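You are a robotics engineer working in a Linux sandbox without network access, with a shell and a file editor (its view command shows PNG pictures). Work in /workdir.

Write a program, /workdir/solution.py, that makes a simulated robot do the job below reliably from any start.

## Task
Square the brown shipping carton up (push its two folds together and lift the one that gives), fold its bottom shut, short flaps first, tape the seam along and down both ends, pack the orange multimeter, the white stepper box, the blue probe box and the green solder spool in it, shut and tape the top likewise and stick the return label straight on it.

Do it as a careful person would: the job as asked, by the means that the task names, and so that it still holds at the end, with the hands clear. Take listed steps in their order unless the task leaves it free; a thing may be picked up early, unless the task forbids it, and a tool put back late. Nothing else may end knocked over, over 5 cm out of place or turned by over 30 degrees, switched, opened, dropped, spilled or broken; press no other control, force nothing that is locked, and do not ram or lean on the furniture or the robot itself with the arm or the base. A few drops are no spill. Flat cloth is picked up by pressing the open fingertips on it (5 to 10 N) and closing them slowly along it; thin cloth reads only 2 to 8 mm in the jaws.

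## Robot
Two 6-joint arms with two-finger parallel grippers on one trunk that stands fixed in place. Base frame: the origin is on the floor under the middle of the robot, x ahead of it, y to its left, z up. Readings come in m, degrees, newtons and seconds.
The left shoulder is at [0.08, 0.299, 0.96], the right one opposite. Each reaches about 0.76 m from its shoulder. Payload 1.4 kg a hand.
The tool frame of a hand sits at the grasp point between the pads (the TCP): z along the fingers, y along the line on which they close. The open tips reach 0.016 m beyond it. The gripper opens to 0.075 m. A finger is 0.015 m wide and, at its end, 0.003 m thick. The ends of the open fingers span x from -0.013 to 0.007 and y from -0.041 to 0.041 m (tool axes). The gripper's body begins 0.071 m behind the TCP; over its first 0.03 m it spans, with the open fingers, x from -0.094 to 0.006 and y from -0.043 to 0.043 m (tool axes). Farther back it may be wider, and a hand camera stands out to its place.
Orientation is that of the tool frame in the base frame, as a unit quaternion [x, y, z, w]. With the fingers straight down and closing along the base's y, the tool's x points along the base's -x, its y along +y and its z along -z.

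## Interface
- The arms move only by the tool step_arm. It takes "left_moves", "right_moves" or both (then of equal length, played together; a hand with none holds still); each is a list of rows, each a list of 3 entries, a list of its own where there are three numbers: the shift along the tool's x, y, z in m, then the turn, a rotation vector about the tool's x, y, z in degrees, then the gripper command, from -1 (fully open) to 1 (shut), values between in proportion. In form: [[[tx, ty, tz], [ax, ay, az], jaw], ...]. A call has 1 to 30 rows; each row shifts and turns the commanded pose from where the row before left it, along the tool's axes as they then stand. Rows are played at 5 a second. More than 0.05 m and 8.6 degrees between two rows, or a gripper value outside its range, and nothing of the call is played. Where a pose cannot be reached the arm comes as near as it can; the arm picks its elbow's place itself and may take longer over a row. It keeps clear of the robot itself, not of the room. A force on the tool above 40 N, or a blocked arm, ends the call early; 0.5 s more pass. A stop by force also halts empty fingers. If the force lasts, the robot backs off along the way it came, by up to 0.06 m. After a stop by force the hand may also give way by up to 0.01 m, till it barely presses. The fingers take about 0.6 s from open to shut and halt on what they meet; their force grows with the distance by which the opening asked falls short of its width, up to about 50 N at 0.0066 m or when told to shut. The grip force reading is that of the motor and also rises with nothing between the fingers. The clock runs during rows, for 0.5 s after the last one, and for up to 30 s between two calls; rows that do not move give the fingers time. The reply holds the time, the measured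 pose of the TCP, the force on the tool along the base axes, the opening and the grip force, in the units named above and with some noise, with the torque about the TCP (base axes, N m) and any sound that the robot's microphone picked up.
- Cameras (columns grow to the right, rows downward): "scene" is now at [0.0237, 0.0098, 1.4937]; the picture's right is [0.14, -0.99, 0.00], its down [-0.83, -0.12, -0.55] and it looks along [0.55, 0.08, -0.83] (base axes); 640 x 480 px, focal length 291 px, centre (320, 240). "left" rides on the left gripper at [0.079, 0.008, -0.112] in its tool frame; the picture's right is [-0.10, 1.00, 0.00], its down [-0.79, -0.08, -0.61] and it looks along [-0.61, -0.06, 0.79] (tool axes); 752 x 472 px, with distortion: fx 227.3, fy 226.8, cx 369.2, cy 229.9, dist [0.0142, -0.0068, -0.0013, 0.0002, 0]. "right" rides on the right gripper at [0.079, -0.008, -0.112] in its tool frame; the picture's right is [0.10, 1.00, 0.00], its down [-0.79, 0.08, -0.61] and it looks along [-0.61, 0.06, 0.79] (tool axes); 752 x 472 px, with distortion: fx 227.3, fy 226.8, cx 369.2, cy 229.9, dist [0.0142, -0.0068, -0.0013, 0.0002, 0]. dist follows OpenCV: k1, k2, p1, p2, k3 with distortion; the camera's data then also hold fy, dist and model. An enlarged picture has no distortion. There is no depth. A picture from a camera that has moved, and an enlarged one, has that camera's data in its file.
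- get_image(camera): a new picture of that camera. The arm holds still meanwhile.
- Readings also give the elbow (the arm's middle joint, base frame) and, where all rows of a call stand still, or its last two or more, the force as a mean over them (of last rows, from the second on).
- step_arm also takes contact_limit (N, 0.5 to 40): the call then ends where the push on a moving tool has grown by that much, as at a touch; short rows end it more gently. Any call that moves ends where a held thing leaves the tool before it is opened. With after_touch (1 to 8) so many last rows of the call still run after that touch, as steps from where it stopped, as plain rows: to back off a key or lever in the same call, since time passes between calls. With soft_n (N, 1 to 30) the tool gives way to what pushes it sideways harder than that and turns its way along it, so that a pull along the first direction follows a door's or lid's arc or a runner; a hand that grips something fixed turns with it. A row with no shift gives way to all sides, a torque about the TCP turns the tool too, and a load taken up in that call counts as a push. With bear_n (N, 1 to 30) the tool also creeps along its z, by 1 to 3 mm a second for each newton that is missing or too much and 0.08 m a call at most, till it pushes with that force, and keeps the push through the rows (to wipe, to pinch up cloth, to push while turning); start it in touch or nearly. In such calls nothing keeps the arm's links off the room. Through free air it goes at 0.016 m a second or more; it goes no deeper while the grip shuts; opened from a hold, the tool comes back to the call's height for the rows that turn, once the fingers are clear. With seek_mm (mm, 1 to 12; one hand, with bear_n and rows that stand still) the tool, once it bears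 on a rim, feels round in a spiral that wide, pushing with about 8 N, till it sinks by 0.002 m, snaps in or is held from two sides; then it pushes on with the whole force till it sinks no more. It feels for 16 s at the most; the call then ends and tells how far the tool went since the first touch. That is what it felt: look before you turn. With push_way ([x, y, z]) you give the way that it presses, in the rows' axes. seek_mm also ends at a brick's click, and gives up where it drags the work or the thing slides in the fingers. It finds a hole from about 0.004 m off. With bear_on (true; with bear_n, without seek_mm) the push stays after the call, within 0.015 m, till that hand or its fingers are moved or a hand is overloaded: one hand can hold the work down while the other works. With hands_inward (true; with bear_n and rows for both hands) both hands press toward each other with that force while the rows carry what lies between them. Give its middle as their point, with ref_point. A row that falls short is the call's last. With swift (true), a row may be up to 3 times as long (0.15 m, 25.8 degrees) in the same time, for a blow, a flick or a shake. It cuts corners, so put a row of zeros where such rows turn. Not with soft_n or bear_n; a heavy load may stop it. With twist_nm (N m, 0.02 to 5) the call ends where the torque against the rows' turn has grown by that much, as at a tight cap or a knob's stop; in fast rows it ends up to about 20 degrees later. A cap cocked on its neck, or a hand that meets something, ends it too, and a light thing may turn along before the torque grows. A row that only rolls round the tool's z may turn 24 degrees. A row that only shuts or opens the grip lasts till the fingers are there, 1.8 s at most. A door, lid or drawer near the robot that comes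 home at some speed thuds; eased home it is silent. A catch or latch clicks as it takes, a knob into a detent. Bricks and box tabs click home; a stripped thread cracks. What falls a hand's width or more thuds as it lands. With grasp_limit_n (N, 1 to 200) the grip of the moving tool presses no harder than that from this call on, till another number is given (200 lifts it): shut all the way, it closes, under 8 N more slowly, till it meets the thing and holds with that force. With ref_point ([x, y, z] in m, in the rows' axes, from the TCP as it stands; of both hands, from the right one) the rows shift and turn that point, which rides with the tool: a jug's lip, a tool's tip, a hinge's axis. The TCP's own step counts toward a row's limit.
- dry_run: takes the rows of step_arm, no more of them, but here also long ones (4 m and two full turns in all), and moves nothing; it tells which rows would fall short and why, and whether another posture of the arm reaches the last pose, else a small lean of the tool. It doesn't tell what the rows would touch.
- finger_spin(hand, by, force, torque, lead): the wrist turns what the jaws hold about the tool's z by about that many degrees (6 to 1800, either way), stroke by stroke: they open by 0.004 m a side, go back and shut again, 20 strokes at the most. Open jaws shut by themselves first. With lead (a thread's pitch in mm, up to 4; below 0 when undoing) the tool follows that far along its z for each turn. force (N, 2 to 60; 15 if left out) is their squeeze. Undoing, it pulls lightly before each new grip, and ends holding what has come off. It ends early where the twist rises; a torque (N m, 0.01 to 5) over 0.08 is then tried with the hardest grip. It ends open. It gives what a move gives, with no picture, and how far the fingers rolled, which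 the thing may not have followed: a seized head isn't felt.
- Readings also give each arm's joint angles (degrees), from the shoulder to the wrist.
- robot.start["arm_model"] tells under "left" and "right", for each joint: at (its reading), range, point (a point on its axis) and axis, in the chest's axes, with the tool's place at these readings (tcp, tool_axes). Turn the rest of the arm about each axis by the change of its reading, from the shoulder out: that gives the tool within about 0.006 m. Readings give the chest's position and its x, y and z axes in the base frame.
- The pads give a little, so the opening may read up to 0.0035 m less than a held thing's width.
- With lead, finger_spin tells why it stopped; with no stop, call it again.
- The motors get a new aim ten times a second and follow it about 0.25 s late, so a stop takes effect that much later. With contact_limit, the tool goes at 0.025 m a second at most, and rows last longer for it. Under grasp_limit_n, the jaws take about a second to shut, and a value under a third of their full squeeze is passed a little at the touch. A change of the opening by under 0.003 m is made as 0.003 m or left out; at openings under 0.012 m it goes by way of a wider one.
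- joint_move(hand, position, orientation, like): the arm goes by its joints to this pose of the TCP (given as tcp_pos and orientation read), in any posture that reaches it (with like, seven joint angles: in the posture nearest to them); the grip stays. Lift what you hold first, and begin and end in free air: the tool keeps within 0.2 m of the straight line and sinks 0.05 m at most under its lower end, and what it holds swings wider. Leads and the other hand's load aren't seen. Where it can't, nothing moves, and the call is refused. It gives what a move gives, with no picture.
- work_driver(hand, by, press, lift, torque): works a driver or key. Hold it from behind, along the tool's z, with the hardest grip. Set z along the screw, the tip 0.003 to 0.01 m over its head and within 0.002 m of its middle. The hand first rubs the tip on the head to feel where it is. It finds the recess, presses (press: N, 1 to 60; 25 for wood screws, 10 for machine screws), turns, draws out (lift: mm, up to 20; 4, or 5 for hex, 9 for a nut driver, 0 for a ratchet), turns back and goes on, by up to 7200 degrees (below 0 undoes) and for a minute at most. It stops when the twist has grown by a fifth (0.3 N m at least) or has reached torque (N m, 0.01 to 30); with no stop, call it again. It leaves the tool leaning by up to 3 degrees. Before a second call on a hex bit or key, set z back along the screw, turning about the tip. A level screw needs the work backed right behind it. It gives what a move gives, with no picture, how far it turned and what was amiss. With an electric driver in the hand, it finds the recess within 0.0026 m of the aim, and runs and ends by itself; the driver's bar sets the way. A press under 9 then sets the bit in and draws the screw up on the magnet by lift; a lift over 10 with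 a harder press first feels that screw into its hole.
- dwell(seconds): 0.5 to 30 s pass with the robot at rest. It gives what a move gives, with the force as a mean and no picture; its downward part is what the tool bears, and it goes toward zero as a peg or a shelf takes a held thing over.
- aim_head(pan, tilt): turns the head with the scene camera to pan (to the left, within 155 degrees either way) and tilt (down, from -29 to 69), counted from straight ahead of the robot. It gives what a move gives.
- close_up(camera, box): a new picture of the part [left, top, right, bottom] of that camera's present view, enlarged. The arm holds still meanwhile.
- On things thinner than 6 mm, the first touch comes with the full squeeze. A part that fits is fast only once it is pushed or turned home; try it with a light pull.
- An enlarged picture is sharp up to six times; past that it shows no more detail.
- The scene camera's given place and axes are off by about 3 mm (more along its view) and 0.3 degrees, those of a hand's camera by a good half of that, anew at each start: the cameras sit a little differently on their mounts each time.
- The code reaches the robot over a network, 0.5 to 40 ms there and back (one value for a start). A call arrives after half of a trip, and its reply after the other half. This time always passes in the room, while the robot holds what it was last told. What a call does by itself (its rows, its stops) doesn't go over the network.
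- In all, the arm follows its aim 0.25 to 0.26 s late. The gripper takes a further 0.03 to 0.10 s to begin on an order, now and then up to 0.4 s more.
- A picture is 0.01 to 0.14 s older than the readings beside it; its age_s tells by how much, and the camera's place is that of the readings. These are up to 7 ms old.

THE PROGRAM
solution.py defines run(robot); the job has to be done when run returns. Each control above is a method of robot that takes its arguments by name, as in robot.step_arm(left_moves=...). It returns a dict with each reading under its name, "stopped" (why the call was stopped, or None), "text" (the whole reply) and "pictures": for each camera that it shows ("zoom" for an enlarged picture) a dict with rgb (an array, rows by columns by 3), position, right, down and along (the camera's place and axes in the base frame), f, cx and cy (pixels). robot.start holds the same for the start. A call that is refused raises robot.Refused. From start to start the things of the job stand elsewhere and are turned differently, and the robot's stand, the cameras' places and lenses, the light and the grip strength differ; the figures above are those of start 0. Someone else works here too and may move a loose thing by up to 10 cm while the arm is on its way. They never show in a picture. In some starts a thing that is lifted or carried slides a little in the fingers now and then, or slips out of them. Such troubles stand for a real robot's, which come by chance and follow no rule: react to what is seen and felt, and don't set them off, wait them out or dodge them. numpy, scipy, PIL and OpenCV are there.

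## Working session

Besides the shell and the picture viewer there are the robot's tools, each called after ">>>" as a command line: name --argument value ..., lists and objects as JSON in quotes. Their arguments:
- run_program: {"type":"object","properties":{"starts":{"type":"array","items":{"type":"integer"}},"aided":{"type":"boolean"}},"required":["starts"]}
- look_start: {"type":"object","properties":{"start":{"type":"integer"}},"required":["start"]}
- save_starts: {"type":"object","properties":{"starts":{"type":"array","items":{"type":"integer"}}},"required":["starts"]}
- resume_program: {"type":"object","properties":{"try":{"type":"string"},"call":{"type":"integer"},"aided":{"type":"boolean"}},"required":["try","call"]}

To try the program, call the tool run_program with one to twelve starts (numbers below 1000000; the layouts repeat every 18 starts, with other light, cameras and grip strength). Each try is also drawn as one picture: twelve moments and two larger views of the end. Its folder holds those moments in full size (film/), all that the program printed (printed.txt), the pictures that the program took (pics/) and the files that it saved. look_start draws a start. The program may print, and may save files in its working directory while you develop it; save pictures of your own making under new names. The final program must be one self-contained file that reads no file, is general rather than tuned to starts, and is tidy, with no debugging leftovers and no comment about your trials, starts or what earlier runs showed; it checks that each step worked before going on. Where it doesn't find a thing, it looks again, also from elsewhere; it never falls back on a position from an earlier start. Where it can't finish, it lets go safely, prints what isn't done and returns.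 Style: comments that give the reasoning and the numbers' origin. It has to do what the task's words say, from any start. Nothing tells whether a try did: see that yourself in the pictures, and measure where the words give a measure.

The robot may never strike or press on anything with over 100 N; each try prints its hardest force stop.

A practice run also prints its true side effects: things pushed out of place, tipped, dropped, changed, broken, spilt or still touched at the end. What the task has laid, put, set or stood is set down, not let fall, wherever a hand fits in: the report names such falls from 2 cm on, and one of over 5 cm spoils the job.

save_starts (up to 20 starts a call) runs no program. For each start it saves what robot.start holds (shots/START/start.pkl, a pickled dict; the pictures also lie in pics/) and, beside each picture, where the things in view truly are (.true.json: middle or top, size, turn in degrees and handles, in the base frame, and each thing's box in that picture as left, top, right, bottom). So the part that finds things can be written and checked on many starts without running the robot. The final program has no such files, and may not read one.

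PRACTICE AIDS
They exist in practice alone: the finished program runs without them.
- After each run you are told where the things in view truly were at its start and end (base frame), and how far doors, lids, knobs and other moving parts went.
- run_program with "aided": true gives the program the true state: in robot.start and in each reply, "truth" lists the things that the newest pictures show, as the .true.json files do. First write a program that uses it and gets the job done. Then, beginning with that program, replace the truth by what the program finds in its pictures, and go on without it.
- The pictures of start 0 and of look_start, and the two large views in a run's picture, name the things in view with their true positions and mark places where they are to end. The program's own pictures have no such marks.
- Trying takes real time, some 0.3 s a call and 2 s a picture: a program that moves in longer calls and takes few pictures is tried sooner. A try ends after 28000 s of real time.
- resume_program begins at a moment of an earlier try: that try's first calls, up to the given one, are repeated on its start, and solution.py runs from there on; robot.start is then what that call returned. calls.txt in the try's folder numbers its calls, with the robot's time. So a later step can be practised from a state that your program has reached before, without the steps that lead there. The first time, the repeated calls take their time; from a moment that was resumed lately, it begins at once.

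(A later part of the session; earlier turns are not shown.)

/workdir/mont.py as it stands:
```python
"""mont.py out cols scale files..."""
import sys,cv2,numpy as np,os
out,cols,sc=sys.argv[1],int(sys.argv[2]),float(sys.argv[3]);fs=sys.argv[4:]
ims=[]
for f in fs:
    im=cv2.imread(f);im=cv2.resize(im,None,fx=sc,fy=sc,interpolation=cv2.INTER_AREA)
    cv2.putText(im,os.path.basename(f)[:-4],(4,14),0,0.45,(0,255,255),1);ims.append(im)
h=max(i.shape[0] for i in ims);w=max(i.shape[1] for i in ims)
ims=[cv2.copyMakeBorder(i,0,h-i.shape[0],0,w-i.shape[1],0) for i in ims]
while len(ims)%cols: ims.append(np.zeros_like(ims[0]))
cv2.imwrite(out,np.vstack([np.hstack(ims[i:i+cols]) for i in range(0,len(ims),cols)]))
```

View /workdir/pics/m.png

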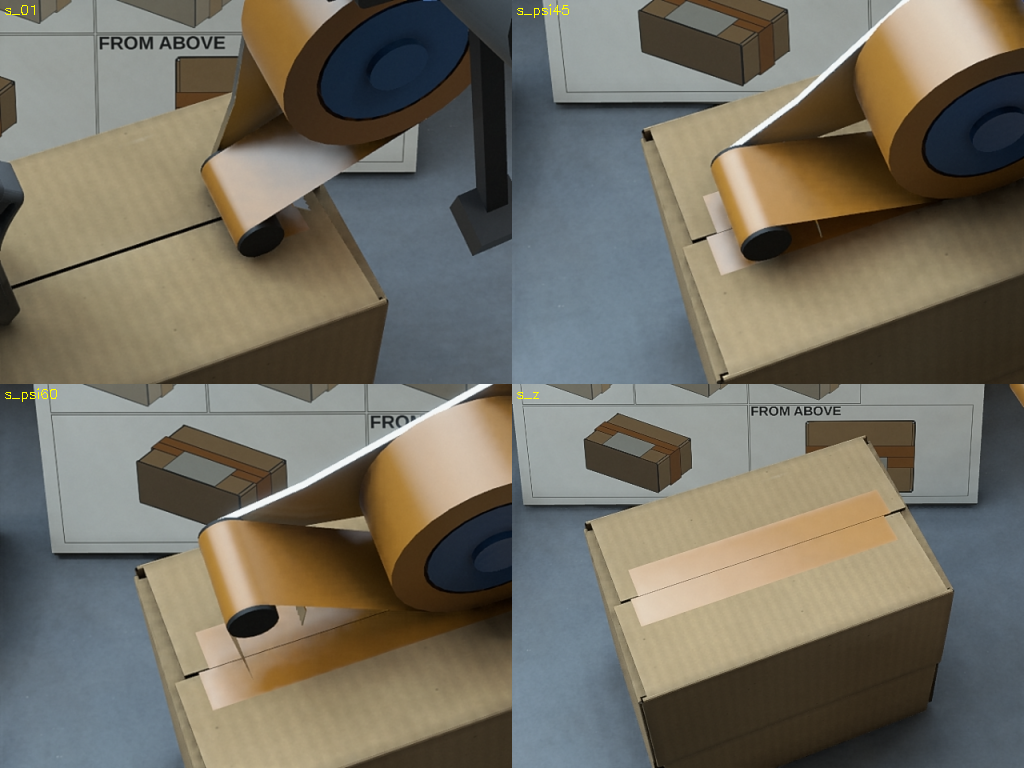

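```bash
cd /workdir && ls && ls exp src runs | head -120 && cat src/kin.py src/rig.py
```

```text
boxfit.py
build.py
dev.py
exp
fitm.py
fitm2.py
handview.py
kin_test.py
last.sh
lay.py
match.py
mont.py
o0.txt
o1.txt
pfit.py
pics
runs
sfm.py
shots
solution.py
src
start0
stiff.py
t1.py
t2.py
t3.py
t4.py
t5.py
t6.py
truthtab.py
world.py
exp:
boxlib.py
boxlib2.py
e1.py
e10.py
e11.py
e12.py
e13.py
e14.py
e15.py
e16.py
e17.py
e18.py
e19.py
e2.py
e20.py
e21.py
e22.py
e23.py
e24.py
e3.py
e4.py
e5.py
e6.py
e7.py
e8.py
e9.py
gunlib.py
sqlib.py

runs:
002_start0
003_start0
004_start0
005_start0
006_start0
006_start11
007_start0
007_start11
008_start0
009_start0
010_start0
011_start0
012_start0
013_start0
014_start0
015_start0
016_start0
017_start0
018_start0
019_start0
020_start0
021_start0
022_start0
023_start0
024_start0
025_start0
026_start0
027_start0
028_start0
029_start0
030_start0
031_start0
032_start0
033_start0
034_start0
035_start0
036_start0
037_start0
038_start0
039_start0
040_start0
041_start0
042_start0
043_start0
044_start0
045_start0
046_start0

src:
body.py
calib.py
devkit.py
kin.py
rig.py
import numpy as np
import cv2
from scipy.optimize import least_squares
from scipy.spatial.transform import Rotation

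UP = np.array([0.0, 0.0, 1.0])
SIDE = {"left": 1.0, "right": -1.0}


def vec(*values):
    return np.array(values, float)


def unit(v):
    return np.asarray(v, float) / np.linalg.norm(v)


def rot(axis, degrees):
    return Rotation.from_rotvec(unit(axis) * np.radians(degrees)).as_matrix()


def rotvec(R):
    return np.degrees(Rotation.from_matrix(R).as_rotvec())


def wrap(angle, period=360.0):
    return (angle + period / 2) % period - period / 2


def pose(p=(0, 0, 0), R=None):
    T = np.eye(4)
    T[:3, 3] = p
    if R is not None:
        T[:3, :3] = R
    return T


def inv(T):
    return pose(-T[:3, :3].T @ T[:3, 3], T[:3, :3].T)


def apply(T, points):
    return np.asarray(points, float) @ T[:3, :3].T + T[:3, 3]


def axes(z, x):
    """Tool axes with the fingers along z and the camera's side (+x) as near to x as may be."""
    z = unit(z)
    x = unit(np.asarray(x, float) - z * (z @ np.asarray(x, float)))
    return np.column_stack([x, np.cross(z, x), z])


def blend(A, B, s):
    turn = Rotation.from_matrix(A[:3, :3].T @ B[:3, :3]).as_rotvec()
    return pose(A[:3, 3] + s * (B[:3, 3] - A[:3, 3]), A[:3, :3] @ Rotation.from_rotvec(turn * s).as_matrix())


# Link lengths and joint ranges, read from robot.start["arm_model"] (the same for both arms).
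UPPER_ARM, FOREARM, FOREARM_RISE, WRIST_LINK, HAND, HAND_OFFSET = 0.264, 0.245, 0.060, 0.074, 0.1663, 0.044
SHOULDER_Z, YAW_AXIS_X, YAW_AXIS_Y, SHOULDER_AHEAD = 0.96, 0.06, 0.30, 0.02
JOINT_LOW = vec(-148, -88, 2, -88, 2, -118)
JOINT_HIGH = vec(173, 118, 175, 88, 178, 118)


def links(hand, q):
    """Frames of the six joints (each after its turn) and of the tool, for joint angles q."""
    s = SIDE[hand]
    steps = [((YAW_AXIS_X, s * YAW_AXIS_Y, SHOULDER_Z), (0, 0, -s), q[0]),
             ((SHOULDER_AHEAD, 0, 0), (0, 1, 0), q[1]),
             ((0, 0, UPPER_ARM), (0, 1, 0), q[2] - 90),
             ((FOREARM, 0, FOREARM_RISE), (0, 1, 0), q[3]),
             ((WRIST_LINK, 0, 0), (0, 0, s), q[4] - 90),
             ((0, 0, 0), (-s, 0, 0), q[5])]
    T, frames = np.eye(4), []
    for offset, axis, angle in steps:
        T = T @ pose(offset, rot(axis, angle))
        frames.append(T)
    frames.append(T @ pose((HAND, 0, -HAND_OFFSET), axes((1, 0, 0), (0, 0, -1))))
    return frames


def solve_joints(hand, T):
    """Joint angles (elbow up) for a tool pose, and their least distance from a limit in degrees."""
    s = SIDE[hand]
    R = T[:3, :3]
    wrist = apply(T, (-HAND_OFFSET, 0, -HAND)) - vec(YAW_AXIS_X, s * YAW_AXIS_Y, SHOULDER_Z)
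    yaw = np.degrees(np.arctan2(wrist[1], wrist[0]))
    back = rot(UP, -yaw)
    z = back @ R[:, 2]
    pitch = np.degrees(np.arctan2(-z[2], z[0]))
    pitch += 360 * (pitch < -120)
    swing = np.degrees(np.arcsin(np.clip(z[1], -1, 1)))
    x = (rot((0, 1, 0), pitch) @ rot(UP, swing)).T @ back @ R[:, 0]
    roll = np.degrees(np.arctan2(x[1], -x[2]))
    ahead = np.hypot(*wrist[:2]) - SHOULDER_AHEAD - WRIST_LINK * np.cos(np.radians(pitch))
    above = wrist[2] + WRIST_LINK * np.sin(np.radians(pitch))
    fore, reach = np.hypot(FOREARM, FOREARM_RISE), np.hypot(ahead, above)
    cos_elbow = (reach ** 2 - UPPER_ARM ** 2 - fore ** 2) / (2 * UPPER_ARM * fore)
    bend = np.arccos(np.clip(cos_elbow, -1, 1))
    q2 = np.degrees(np.arctan2(ahead, above) - np.arctan2(fore * np.sin(bend), UPPER_ARM + fore * np.cos(bend)))
    q3 = np.degrees(bend + np.arctan2(FOREARM_RISE, FOREARM))
    q = vec(-s * yaw, q2, q3, pitch - q2 - q3 + 90, 90 + s * swing, -s * roll)
    stretch = np.degrees(bend) - 15 if cos_elbow < 1 else -15 - 1000 * (reach - UPPER_ARM - fore)
    return q, min(np.min(q - JOINT_LOW), np.min(JOINT_HIGH - q), stretch)


def joint_torques(hand, q, point, force):
    """The torque at each joint (N m) that makes the tool exert a force at a point given in the tool frame."""
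    frames, s = links(hand, q), SIDE[hand]
    at = apply(frames[-1], point)
    own_axes = ((0, 0, -s), (0, 1, 0), (0, 1, 0), (0, 1, 0), (0, 0, s), (-s, 0, 0))
    return np.array([(T[:3, :3] @ axis) @ np.cross(at - T[:3, 3], force) for T, axis in zip(frames, own_axes)])
from kin import *

HANDS = ("left", "right")
OPEN, SHUT = -1.0, 1.0
MAX_OPENING = 0.075
TABLE = 0.74

# Joint friction leaves each motor this many degrees short of its command; the gears' play loses a little more.
DEAD_BAND = vec(0.5, 1.5, 1.0, 1.35, 0.9, 0.8)
SAG = vec(0, -0.25, -0.2, 0, 0, 0)
STIFFNESS = np.radians(vec(80, 80, 80, 10, 10, 10))  # N m per degree
TIP = vec(0, 0, 0.016)
PLAY = vec(0.2, 0.07, 0.03, 0.05, 0.08, 0.06)


def jaw_for(width):
    return float(np.clip(1 - 2 * width / MAX_OPENING, -1, 1))


class Failed(Exception):
    """A step that cannot be finished."""


class Camera:
    """A picture with its pinhole model (the lens distortion is taken out)."""

    def __init__(self, picture):
        self.rgb = np.ascontiguousarray(picture["rgb"])
        self.K = np.array([[picture["f"], 0, picture["cx"] - 0.5], [0, picture.get("fy", picture["f"]), picture["cy"] - 0.5], [0, 0, 1.0]])
        if picture.get("dist") is not None and np.any(picture["dist"]):
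            self.rgb = cv2.undistort(self.rgb, self.K, np.asarray(picture["dist"], float))
        R = np.column_stack([picture["right"], picture["down"], picture["along"]])
        self.T = pose(picture["position"], Rotation.from_matrix(R).as_matrix())

    def project(self, points):
        c = apply(inv(self.T), points) @ self.K.T
        return c[..., :2] / np.maximum(c[..., 2:], 1e-6)

    def own_rays(self, pixels):
        pixels = np.asarray(pixels, float)
        rays = np.concatenate([pixels, np.ones(pixels.shape[:-1] + (1,))], -1) @ np.linalg.inv(self.K).T
        return rays / np.linalg.norm(rays, axis=-1, keepdims=True)

    def rays(self, pixels):
        return self.own_rays(pixels) @ self.T[:3, :3].T

    def on_plane(self, pixels, point, normal=UP):
        rays = self.rays(pixels)
        return self.T[:3, 3] + rays * (((np.asarray(point) - self.T[:3, 3]) @ normal) / (rays @ normal))[..., None]

    def at_height(self, pixels, z):
        return self.on_plane(pixels, (0, 0, z))


def small_pose(x):
    """A pose from a shift (m) and a rotation vector (degrees)."""
    return pose(x[:3], Rotation.from_rotvec(np.radians(x[3:6])).as_matrix())


class Arm:
    """One arm: its errors (found by calibrate) and what it was last told."""

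    def __init__(self, hand, aim):
        self.hand = hand
        self.zero, self.base, self.mount = np.zeros(6), np.zeros(3), np.eye(4)
        self.aim, self.goal, self.jaw = aim, aim, OPEN
        self.heading, self.trim = np.zeros(6), np.zeros(6)
        self.push, self.push_at, self.weight, self.weight_at, self.bend = np.zeros(3), TIP, 0.0, TIP, np.zeros(6)

    def true_pose(self, q, heading):
        return pose(self.base) @ links(self.hand, q + self.zero - PLAY * heading)[-1]

    def joints_for(self, T):
        return solve_joints(self.hand, pose(-self.base) @ T)[0] - self.zero

    def margin(self, T):
        """Degrees that the tightest joint has to spare at this true pose."""
        q, spare = solve_joints(self.hand, pose(-self.base) @ T)
        q = q - self.zero
        return min(spare + 6, np.min(q - JOINT_LOW), np.min(JOINT_HIGH - q))

    def command_for(self, T, push):
        """The pose to command so that the tool comes to rest at T: each joint is led by its dead band."""
        q = self.joints_for(T)
        change = q - self.joints_for(self.goal)
        self.heading = np.clip(self.heading + change / 0.15, -1, 1)
        self.trim = self.trim * np.exp(-np.abs(change).max() / 30)
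        self.goal, self.push = T, push
        torque = joint_torques(self.hand, q, self.push_at, self.push) + joint_torques(self.hand, q, self.weight_at, self.weight * UP)
        self.bend = torque / STIFFNESS
        q = q + (DEAD_BAND + PLAY) * self.heading + SAG + self.bend + self.trim
        return links(self.hand, np.clip(q, JOINT_LOW + 0.5, JOINT_HIGH - 0.5))[-1]


class Rig:
    """The robot, moved and read in true base-frame poses."""

    def __init__(self, robot):
        self.robot, self.reply = robot, robot.start
        self.arm = {h: Arm(h, self.read(h)) for h in HANDS}
        self.head_mount = np.eye(4)

    def read(self, hand):
        return pose(self.reply[hand + "_tcp_pos"], Rotation.from_quat(self.reply[hand + "_orientation"]).as_matrix())

    def joints(self, hand):
        return np.array(self.reply[hand + "_joint angles"])[[0, 1, 3, 4, 5, 6]]

    def lag(self, hand):
        return solve_joints(hand, self.arm[hand].aim)[0] - self.joints(hand)

    def at(self, hand):
        """Where the tool truly is."""
        q = solve_joints(hand, self.read(hand))[0]
        return self.arm[hand].true_pose((q + self.joints(hand)) / 2, np.tanh(2 * self.lag(hand) / DEAD_BAND))

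    def goal(self, hand):
        return self.arm[hand].goal

    def force(self, hand):
        return np.array(self.reply.get(hand + "_mean force", self.reply[hand + "_wrist_force"]))

    def width(self, hand):
        return self.reply[hand + "_width"]

    def move(self, paths, jaws=None, speed=0.03, turn=6.0, push=None, **options):
        """Move each hand straight through its poses (equally many), speed metres and turn degrees a row at most."""
        paths = {h: [p] if np.ndim(p) == 2 else list(p) for h, p in paths.items()}
        for h, jaw in (jaws or {}).items():
            self.arm[h].jaw = jaw
        fine, shares = self.subdivide({h: [self.goal(h)] + paths[h] for h in paths}, speed, turn)
        aims = {}
        for h in paths:
            arm, count = self.arm[h], len(paths[h])
            wanted = np.asarray((push or {}).get(h, arm.push), float)
            pushes = np.linspace(arm.push, wanted, count + 1) if wanted.ndim == 1 else np.vstack([arm.push, wanted])
            pushes = np.column_stack([np.interp(shares, range(count + 1), part) for part in pushes.T])
            aims[h] = [arm.aim] + [arm.command_for(T, force) for T, force in zip(fine[h], pushes)]
        rows = self.subdivide(aims, 0.049, 8.4)[0]
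        for first in range(0, len(next(iter(rows.values()))), 30):
            moves = {}
            for h in rows:
                arm = self.arm[h]
                moves[h + "_moves"] = []
                for T in rows[h][first:first + 30]:
                    step, arm.aim = inv(arm.aim) @ T, T
                    moves[h + "_moves"].append([step[:3, 3].tolist(), rotvec(step[:3, :3]).tolist(), arm.jaw])
            self.reply = self.robot.step_arm(**moves, **options)
            if self.reply["stopped"]:
                for h in rows:
                    self.restart(h)
                return False
        return True

    @staticmethod
    def subdivide(paths, speed, turn):
        fine, shares = {h: [] for h in paths}, []
        for k in range(1, len(next(iter(paths.values())))):
            gaps = [inv(path[k - 1]) @ path[k] for path in paths.values()]
            count = max(max(np.linalg.norm(g[:3, 3]) / speed, np.linalg.norm(rotvec(g[:3, :3])) / turn) for g in gaps)
            count = max(1, int(np.ceil(count - 1e-6)))
            for h, path in paths.items():
                fine[h] += [blend(path[k - 1], path[k], (i + 1) / count) for i in range(count)]
            shares += [k - 1 + (i + 1) / count for i in range(count)]
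        return fine, shares

    def restart(self, hand):
        """After a stop the robot goes on from where the tool stands."""
        arm = self.arm[hand]
        arm.aim = self.read(hand)
        arm.goal, arm.heading, arm.trim, arm.push = self.at(hand), np.zeros(6), np.zeros(6), np.zeros(3)

    def reach(self, paths, jaws=None, within=0.0015, **options):
        """Move as above, ease to a halt, and trim the commands until the tools stand at their goals."""
        paths = {h: [self.goal(h)] + ([p] if np.ndim(p) == 2 else list(p)) for h, p in paths.items()}
        length = max(max(np.linalg.norm(p[-1][:3, 3] - p[-2][:3, 3]) for p in paths.values()), 1e-6)
        ease = [1 - left / length for left in (0.025, 0.01, 0.003) if left < 0.8 * length] + [1, 1]
        if not self.move({h: p[1:-1] + [blend(p[-2], p[-1], s) for s in ease] for h, p in paths.items()}, jaws, **options):
            return False
        return self.settle(*paths, within=within)

    def settle(self, *hands, within=0.0015, tries=3):
        for _ in range(tries):
            off = [h for h in hands if np.linalg.norm(self.at(h)[:3, 3] - self.goal(h)[:3, 3]) > within]
            if not off:
                break
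            for h in off:
                arm = self.arm[h]
                miss = arm.joints_for(arm.goal) - arm.joints_for(self.at(h))
                # A joint that has to go on gets its miss added; one that has to turn back first crosses its dead band.
                lag, far = self.lag(h) - SAG - arm.bend, np.abs(miss) > 0.1
                onward = lag * np.sign(miss) > 0.6 * DEAD_BAND
                change = np.where(far, np.where(onward, miss, miss + 0.9 * DEAD_BAND * np.sign(miss) - lag), 0)
                heading = np.where(far, np.sign(miss), arm.heading)
                arm.trim = np.clip(arm.trim + change - (DEAD_BAND + PLAY) * (heading - arm.heading), -3, 3)
                arm.heading = heading
            if not self.move({h: [self.goal(h)] * 3 for h in off}):
                return False
        return True

    def swing(self, hand, T):
        """A long way through free air, by the joints."""
        arm = self.arm[hand]
        arm.trim = np.zeros(6)
        aim = arm.command_for(T, np.zeros(3))
        self.reply = self.robot.joint_move(hand=hand, position=aim[:3, 3].tolist(), orientation=Rotation.from_matrix(aim[:3, :3]).as_quat().tolist(),
                                           like=np.insert(arm.joints_for(T), 2, 0.0).tolist())
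        arm.aim = aim
        if self.reply["stopped"]:
            self.restart(hand)

    def grip(self, hand, jaw, **options):
        self.move({hand: [self.goal(hand)] * 3}, {hand: jaw}, **options)
        return self.width(hand)

    def look(self, name, box=None):
        """A picture, or an enlarged part of it, with the camera's true pose."""
        if box is None:
            cam = Camera(self.robot.get_image(camera=name)["pictures"][name])
        else:
            cam = Camera(self.robot.close_up(camera=name, box=[int(round(v)) for v in box])["pictures"]["zoom"])
        if name == "scene":
            cam.T = cam.T @ self.head_mount
        else:
            cam.T = self.at(name) @ inv(self.read(name)) @ cam.T @ self.arm[name].mount
        return cam


def tool(tip, along, camera_side=(-1, 0, -1), lead=0.016):
    """The tool pose that puts the fingertips (lead beyond the TCP) at tip, pointing along."""
    R = axes(along, camera_side)
    return pose(np.asarray(tip, float) - lead * R[:, 2], R)
```

```bash
cd /workdir && cat src/devkit.py src/calib.py src/body.py build.py last.sh
```

```text
from rig import *
import pickle, os, json, time
np.set_printoptions(precision=4, suppress=True, linewidth=170)
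LOG = []
def log(*a):
    with open('log.txt', 'a') as f:
        print(*[np.round(x, 4) if isinstance(x, (float, np.floating)) else x for x in a], file=f)
class Counted:
    def __init__(self, robot, n=0):
        self._r, self.n, self.start, self.Refused, self.truth = robot, n, robot.start, robot.Refused, {}
        self._note(robot.start)
    def _note(self, r):
        for t in r.get('truth', []) or []: self.truth[t['name']] = dict(t, n=self.n)
    def __getattr__(self, name):
        f = getattr(self._r, name)
        def call(**kw):
            self.n += 1
            r = f(**kw); self._note(r)
            if r.get('stopped'): log('  STOPPED call', self.n, name, r['stopped'])
            t = r.get('text', '')
            for line in t.split('\n'):
                if any(w in line.lower() for w in ('sound', 'short', 'heard', 'left the')) and name != 'dry_run': log('  NOTE call', self.n, line[:300])
            return r
        return call
def checkpoint(name, rig, state=None):
    robot, rig.robot = rig.robot, None
    pickle.dump(dict(n=robot.n, rig={k: v for k, v in rig.__dict__.items() if k not in ('arm', 'full')}, arms={h: a.__dict__ for h, a in rig.arm.items()}, state=state), open(f'ck_{name}.pkl', 'wb'))
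    rig.robot = robot
    log('CHECKPOINT', name, 'call', robot.n, 't', rig.reply['t'])
def restore(robot, run, name):
    d = pickle.load(open(f'/workdir/runs/{run}/ck_{name}.pkl', 'rb'))
    rig = Rig.__new__(Rig); rig.__dict__.update(d['rig']); rig.robot = Counted(robot, d['n']); rig.arm = {}
    for h, a in d['arms'].items():
        rig.arm[h] = Arm(h, a['aim']); rig.arm[h].__dict__.update(a)
    if 'full' in (d['state'] or {}):
        rig.full = Camera.__new__(Camera); rig.full.K, rig.full.T = d['state']['full']
    return rig, d['state']
def snap(rig, name, centre=None, half=110, cam='scene'):
    if centre is None: c = rig.look(cam)
    else:
        u, v = rig.full.project(centre) if cam == 'scene' else centre
        u = np.clip(u, half, 640 - half); v = np.clip(v, half * .75, 480 - half * .75)
        c = rig.look(cam, (u - half, v - half * .75, u + half, v + half * .75))
    cv2.imwrite(f's_{name}.png', c.rgb[..., ::-1]); json.dump(dict(K=c.K.tolist(), T=c.T.tolist()), open(f's_{name}.json', 'w'))
    return c
def show(rig, label, hands=HANDS):
    log(label, f'[{rig.robot.n}]', *[f"{h[0]}: p{rig.at(h)[:3,3]} miss{((rig.at(h)[:3,3]-rig.goal(h)[:3,3])*1000).round(1)} F{rig.force(h)} w{rig.width(h)}" for h in hands])
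def angles(rig):
    T = rig.robot.truth
    o = ''
    for k, t in T.items():
        if t['n'] != rig.robot.n: continue
        if 'now' in t: o += ''.join(w[0] for w in k.split()[3:]).upper() + ('k' if 'back' in k else '') + f"={t['now']:.0f} "
        elif k == 'brown shipping carton' or 'gun' in k: o += f"{k.split()[-1]}{t['centre']} yaw{t['yaw']} tilt{t['tilt']} "
    log('   truth', o)
def rec(rig, hands=HANDS):
    with open('rec.pkl', 'ab') as f:
        for h in hands:
            pickle.dump(dict(h=h, aim=rig.arm[h].aim, q=rig.joints(h), read=rig.read(h), F=rig.force(h), M=np.array(rig.reply[h + '_ft_torque']), mean=h + '_mean force' in rig.reply), f)
def hsnap(rig, name, hand, point, half=60):
    """close-up of a world point with a hand camera"""
    c = rig.look(hand); u, v = c.project(point)
    u = np.clip(u, half, 752 - half); v = np.clip(v, half * .628, 472 - half * .628)
    c = rig.look(hand, (u - half, v - half * .628, u + half, v + half * .628))
    cv2.imwrite(f's_{name}.png', c.rgb[..., ::-1]); json.dump(dict(K=c.K.tolist(), T=c.T.tolist()), open(f's_{name}.json', 'w'))
    return c
from rig import *


def parked(hand):
    return pose((0.24, SIDE[hand] * 0.56, 1.06), axes((0.3, SIDE[hand] * 0.3, -1), (-1, 0, 0)))


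# Left-hand poses (mirrored for the right) for the self-calibration: place of the TCP, point it aims at, roll.
# They spread each joint over the range that the job uses, and stay over 0.15 m above the table.
SURVEY = [((0.36, 0.38, 0.98), (0.55, 0.15, 0.74), -30), ((0.42, 0.28, 0.91), (0.48, 0.20, 0.74), 20),
          ((0.46, 0.22, 0.93), (0.50, -0.15, 0.80), -70), ((0.30, 0.22, 0.92), (0.62, 0.10, 0.76), 0),
          ((0.44, 0.08, 0.90), (0.48, 0.05, 0.74), -15), ((0.36, 0.05, 1.03), (0.60, 0.15, 0.76), 60),
          ((0.36, -0.06, 0.93), (0.52, -0.12, 0.74), 10), ((0.45, 0.0, 0.98), (0.62, -0.20, 0.80), -60),
          ((0.28, 0.12, 0.92), (0.48, 0.0, 0.74), 85), ((0.44, 0.16, 1.04), (0.72, 0.05, 0.88), 15)]
# The gripper's own outline in its camera's picture.
OWN_GRIPPER = np.array([[150, 472], [160, 290], [275, 170], [335, 170], [335, 300], [405, 300], [405, 170], [465, 170], [585, 290], [595, 472]])


def features(cam, on_hand):
    grey = cv2.cvtColor(cam.rgb, cv2.COLOR_RGB2GRAY)
    mask = np.ones(grey.shape, np.uint8)
    if on_hand:
        cv2.fillPoly(mask, [OWN_GRIPPER], 0)
    else:
        grey = cv2.GaussianBlur(grey, (0, 0), 0.8)
    keys, descriptors = cv2.SIFT_create(1500, 3, 0.015, 10, 1.6, True).detectAndCompute(grey, mask)
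    if len(keys) < 20:
        return None
    return cam.own_rays([k.pt for k in keys]), np.sqrt(descriptors / descriptors.sum(1, keepdims=True))


def match_features(found, first_hand):
    """Pairs of rays (picture, picture, ray, ray) that show the same point."""
    pairs = []
    for j in range(first_hand, len(found)):
        for i in range(j):
            if found[i] is None or found[j] is None:
                continue
            (rays_i, looks_i), (rays_j, looks_j) = found[i], found[j]
            distance = 2 - 2 * looks_i @ looks_j.T
            two = np.partition(distance, 1, axis=1)
            clear = np.flatnonzero(two[:, 0] < 0.6 * two[:, 1])
            if len(clear) < 12:
                continue
            a, b = rays_i[clear], rays_j[distance[clear].argmin(1)]
            good = cv2.findEssentialMat(a[:, :2] / a[:, 2:], b[:, :2] / b[:, 2:], np.eye(3), cv2.RANSAC, 0.999, 0.004)[1]
            if good is not None and good.sum() >= 12:
                good = good[:, 0] > 0
                pairs.append((np.full(good.sum(), i), np.full(good.sum(), j), a[good], b[good]))
    if not pairs:
        raise Failed("the cameras show too little to calibrate the arms")
    return [np.concatenate(column) for column in zip(*pairs)]


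def survey(rig):
    """Hand-camera pictures from many postures, each with its joint readings."""
    shots = []
    for hand in HANDS:
        mirror = vec(1, SIDE[hand], 1)
        for place, target, roll in SURVEY:
            place, target = mirror * place, mirror * target
            rig.swing(hand, pose(place, axes(target - place, (-1, 0, -1)) @ rot(UP, roll * SIDE[hand])))
            rig.reply = rig.robot.dwell(seconds=0.5)
            cam = Camera(rig.robot.get_image(camera=hand)["pictures"][hand])
            q = (rig.joints(hand) + solve_joints(hand, rig.read(hand))[0]) / 2
            shots.append(dict(hand=hand, cam=cam, q=q, heading=np.tanh(2 * rig.lag(hand) / DEAD_BAND), seat=inv(rig.read(hand)) @ cam.T))
        rig.swing(hand, parked(hand))
    return shots


def calibrate(rig, tiles, shots):
    """Fit each arm's joint zeros, base shift and camera mount so that matched rays of all cameras meet."""
    i, j, a, b = match_features([features(c, False) for c in tiles] + [features(s["cam"], True) for s in shots], len(tiles))
    # Spread of each unknown: the wrist joints err by degrees, the mounts as the robot's description says.
    one_arm = [1, 1, 1, 3, 3, 3] + [0.015] * 3 + [0.0017] * 3 + [0.18] * 3
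    spread = np.array(one_arm * 2 + [0.003] * 3 + [0.3] * 3)
    head_poses = [c.T for c in tiles]

    def cameras(x):
        x = x * spread
        for k, hand in enumerate(HANDS):
            arm, own = rig.arm[hand], x[15 * k:15 * k + 15]
            arm.zero, arm.base, arm.mount = own[:6], own[6:9], small_pose(own[9:])
        rig.head_mount = small_pose(x[30:])
        return np.array([T @ rig.head_mount for T in head_poses]
                        + [rig.arm[s["hand"]].true_pose(s["q"], s["heading"]) @ s["seat"] @ rig.arm[s["hand"]].mount for s in shots])

    def misses(x):
        T = cameras(x)
        ray_a, ray_b = np.einsum("nij,nj->ni", T[i, :3, :3], a), np.einsum("nij,nj->ni", T[j, :3, :3], b)
        between = T[j, :3, 3] - T[i, :3, 3]
        plane_a, plane_b = np.cross(between, ray_a), np.cross(between, ray_b)
        return 227 * (plane_a * ray_b).sum(1) / np.sqrt((plane_a ** 2).sum(1) + (plane_b ** 2).sum(1))

    x = np.zeros(len(spread))
    for reach in (20, 8, 3, 1.5, 1, 0.7, 0.7):
        miss = misses(x)
        slope = np.array([(misses(x + 1e-3 * e) - miss) / 1e-3 for e in np.eye(len(x))]).T
        step = np.zeros(len(x))
        for _ in range(5):
            weight = 1 / (1 + ((miss + slope @ step) / reach) ** 2)
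            step = -np.linalg.solve((slope.T * weight) @ slope + np.eye(len(x)), slope.T @ (weight * miss) + x)
        x += step
    error = np.median(np.abs(misses(x)))
    for cam, T in zip(tiles + [s["cam"] for s in shots], cameras(x)):
        cam.T = T
    for hand in HANDS:
        rig.arm[hand].goal = rig.at(hand)
    return error, len(i)
from rig import *

# One finger's outline in the tool frame, measured in side views of the hand: x, z and the thickness there.
FINGER = np.array([(0.005, 0.016, 0.003), (-0.008, 0.016, 0.003), (-0.03, -0.008, 0.008), (-0.06, -0.04, 0.018), (-0.095, -0.056, 0.022),
                   (-0.095, -0.071, 0.022), (0.005, -0.071, 0.022), (0.005, -0.053, 0.022), (0.005, -0.005, 0.007), (0.005, 0.016, 0.003)])


def beads(points, radius, gap):
    """Balls (x, y, z, radius) strung along a line of points."""
    points = np.asarray(points, float)
    centres = np.vstack([np.linspace(a, b, 2 + int(np.linalg.norm(b - a) / gap)) for a, b in zip(points, points[1:])])
    return np.column_stack([centres, np.full(len(centres), radius)])


def hand_balls(hand, width):
    """The gripper as balls in the tool frame: fingers, plate, motor and camera."""
    parts = []
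    for side in (1, -1):
        for out in (0, 1):
            parts.append(beads([(x, side * (width / 2 + out * thick), z) for x, z, thick in FINGER], 0.0, 0.012))
    parts.append(beads([(-0.087, -0.036, -0.079), (-0.002, -0.036, -0.079), (-0.002, 0.036, -0.079), (-0.087, 0.036, -0.079), (-0.087, -0.036, -0.079)], 0.008, 0.012))
    parts.append(beads([(-0.044, 0, -0.1), (-0.044, 0, -0.175)], 0.033, 0.02))
    parts.append(beads([(-0.07, 0, -0.098), (-0.082, 0, -0.098)], 0.018, 0.02))
    parts.append(beads([(-0.01, 0, -0.124), (0.07, 0.008 * SIDE[hand], -0.124)], 0.005, 0.012))
    parts.append([(0.081, 0.008 * SIDE[hand], -0.121, 0.016)])
    return np.vstack(parts)


def arm_balls(hand, T, width):
    """The whole arm as balls in the base frame, with the tool at T."""
    frames = links(hand, solve_joints(hand, T)[0])
    own = hand_balls(hand, width)
    own[:, :3] = apply(T, own[:, :3])
    wrist_motor = apply(frames[3], [(WRIST_LINK, 0, 0.04), (WRIST_LINK, 0, 0.07)])
    elbow, wrist = frames[2][:3, 3], frames[3][:3, 3]
    return np.vstack([own, beads(wrist_motor, 0.036, 0.03), beads([apply(frames[2], (0.04, 0, FOREARM_RISE)), wrist], 0.04, 0.03),
                      beads([frames[1][:3, 3], elbow], 0.045, 0.04)])


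class Block:
    """An obstacle: a box, or with rounding an upright cylinder."""

    def __init__(self, name, T, size, rounding=0.0):
        self.name, self.T, self.half, self.rounding = name, T, np.asarray(size, float) / 2, rounding

    def distance(self, balls):
        d = np.abs(apply(inv(self.T), balls[:, :3])) - self.half
        flat = d[:, :2] + self.rounding
        d = np.column_stack([np.linalg.norm(np.maximum(flat, 0), axis=1) + np.minimum(flat.max(1), 0) - self.rounding, d[:, 2]])
        return np.linalg.norm(np.maximum(d, 0), axis=1) + np.minimum(d.max(1), 0) - balls[:, 3]


def clearance(balls, blocks):
    return min((block.distance(balls).min() for block in blocks), default=1.0)
"""Concatenate src parts into solution.py:  python3 build.py part1 part2 ..."""
import sys,re,os
parts=sys.argv[1:]
names=[os.path.basename(f)[:-3] for f in os.listdir('src') if f.endswith('.py')]
out=[]
for p in parts:
    f=p if p.endswith('.py') else f'src/{p}.py'
    t=open(f).read()
    t=re.sub(r'^from (%s) import .*\n'%'|'.join(names),'',t,flags=re.M)
    out.append(t.strip('\n'))
open('solution.py','w').write('\n\n\n'.join(out)+'\n')
compile(open('solution.py').read(),'solution.py','exec')
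#!/bin/bash
# show the log of the last run and make a montage of its snaps
d=$(ls -d /workdir/runs/* | tail -1); echo $d; cat $d/log.txt; tail -5 $d/printed.txt
cd /workdir; rm -f pics/m.png; f=$(ls -tr $d/s_*.png 2>/dev/null | sort); [ -n "$f" ] && python3 mont.py pics/m.png ${1:-3} ${2:-0.7} $f
```

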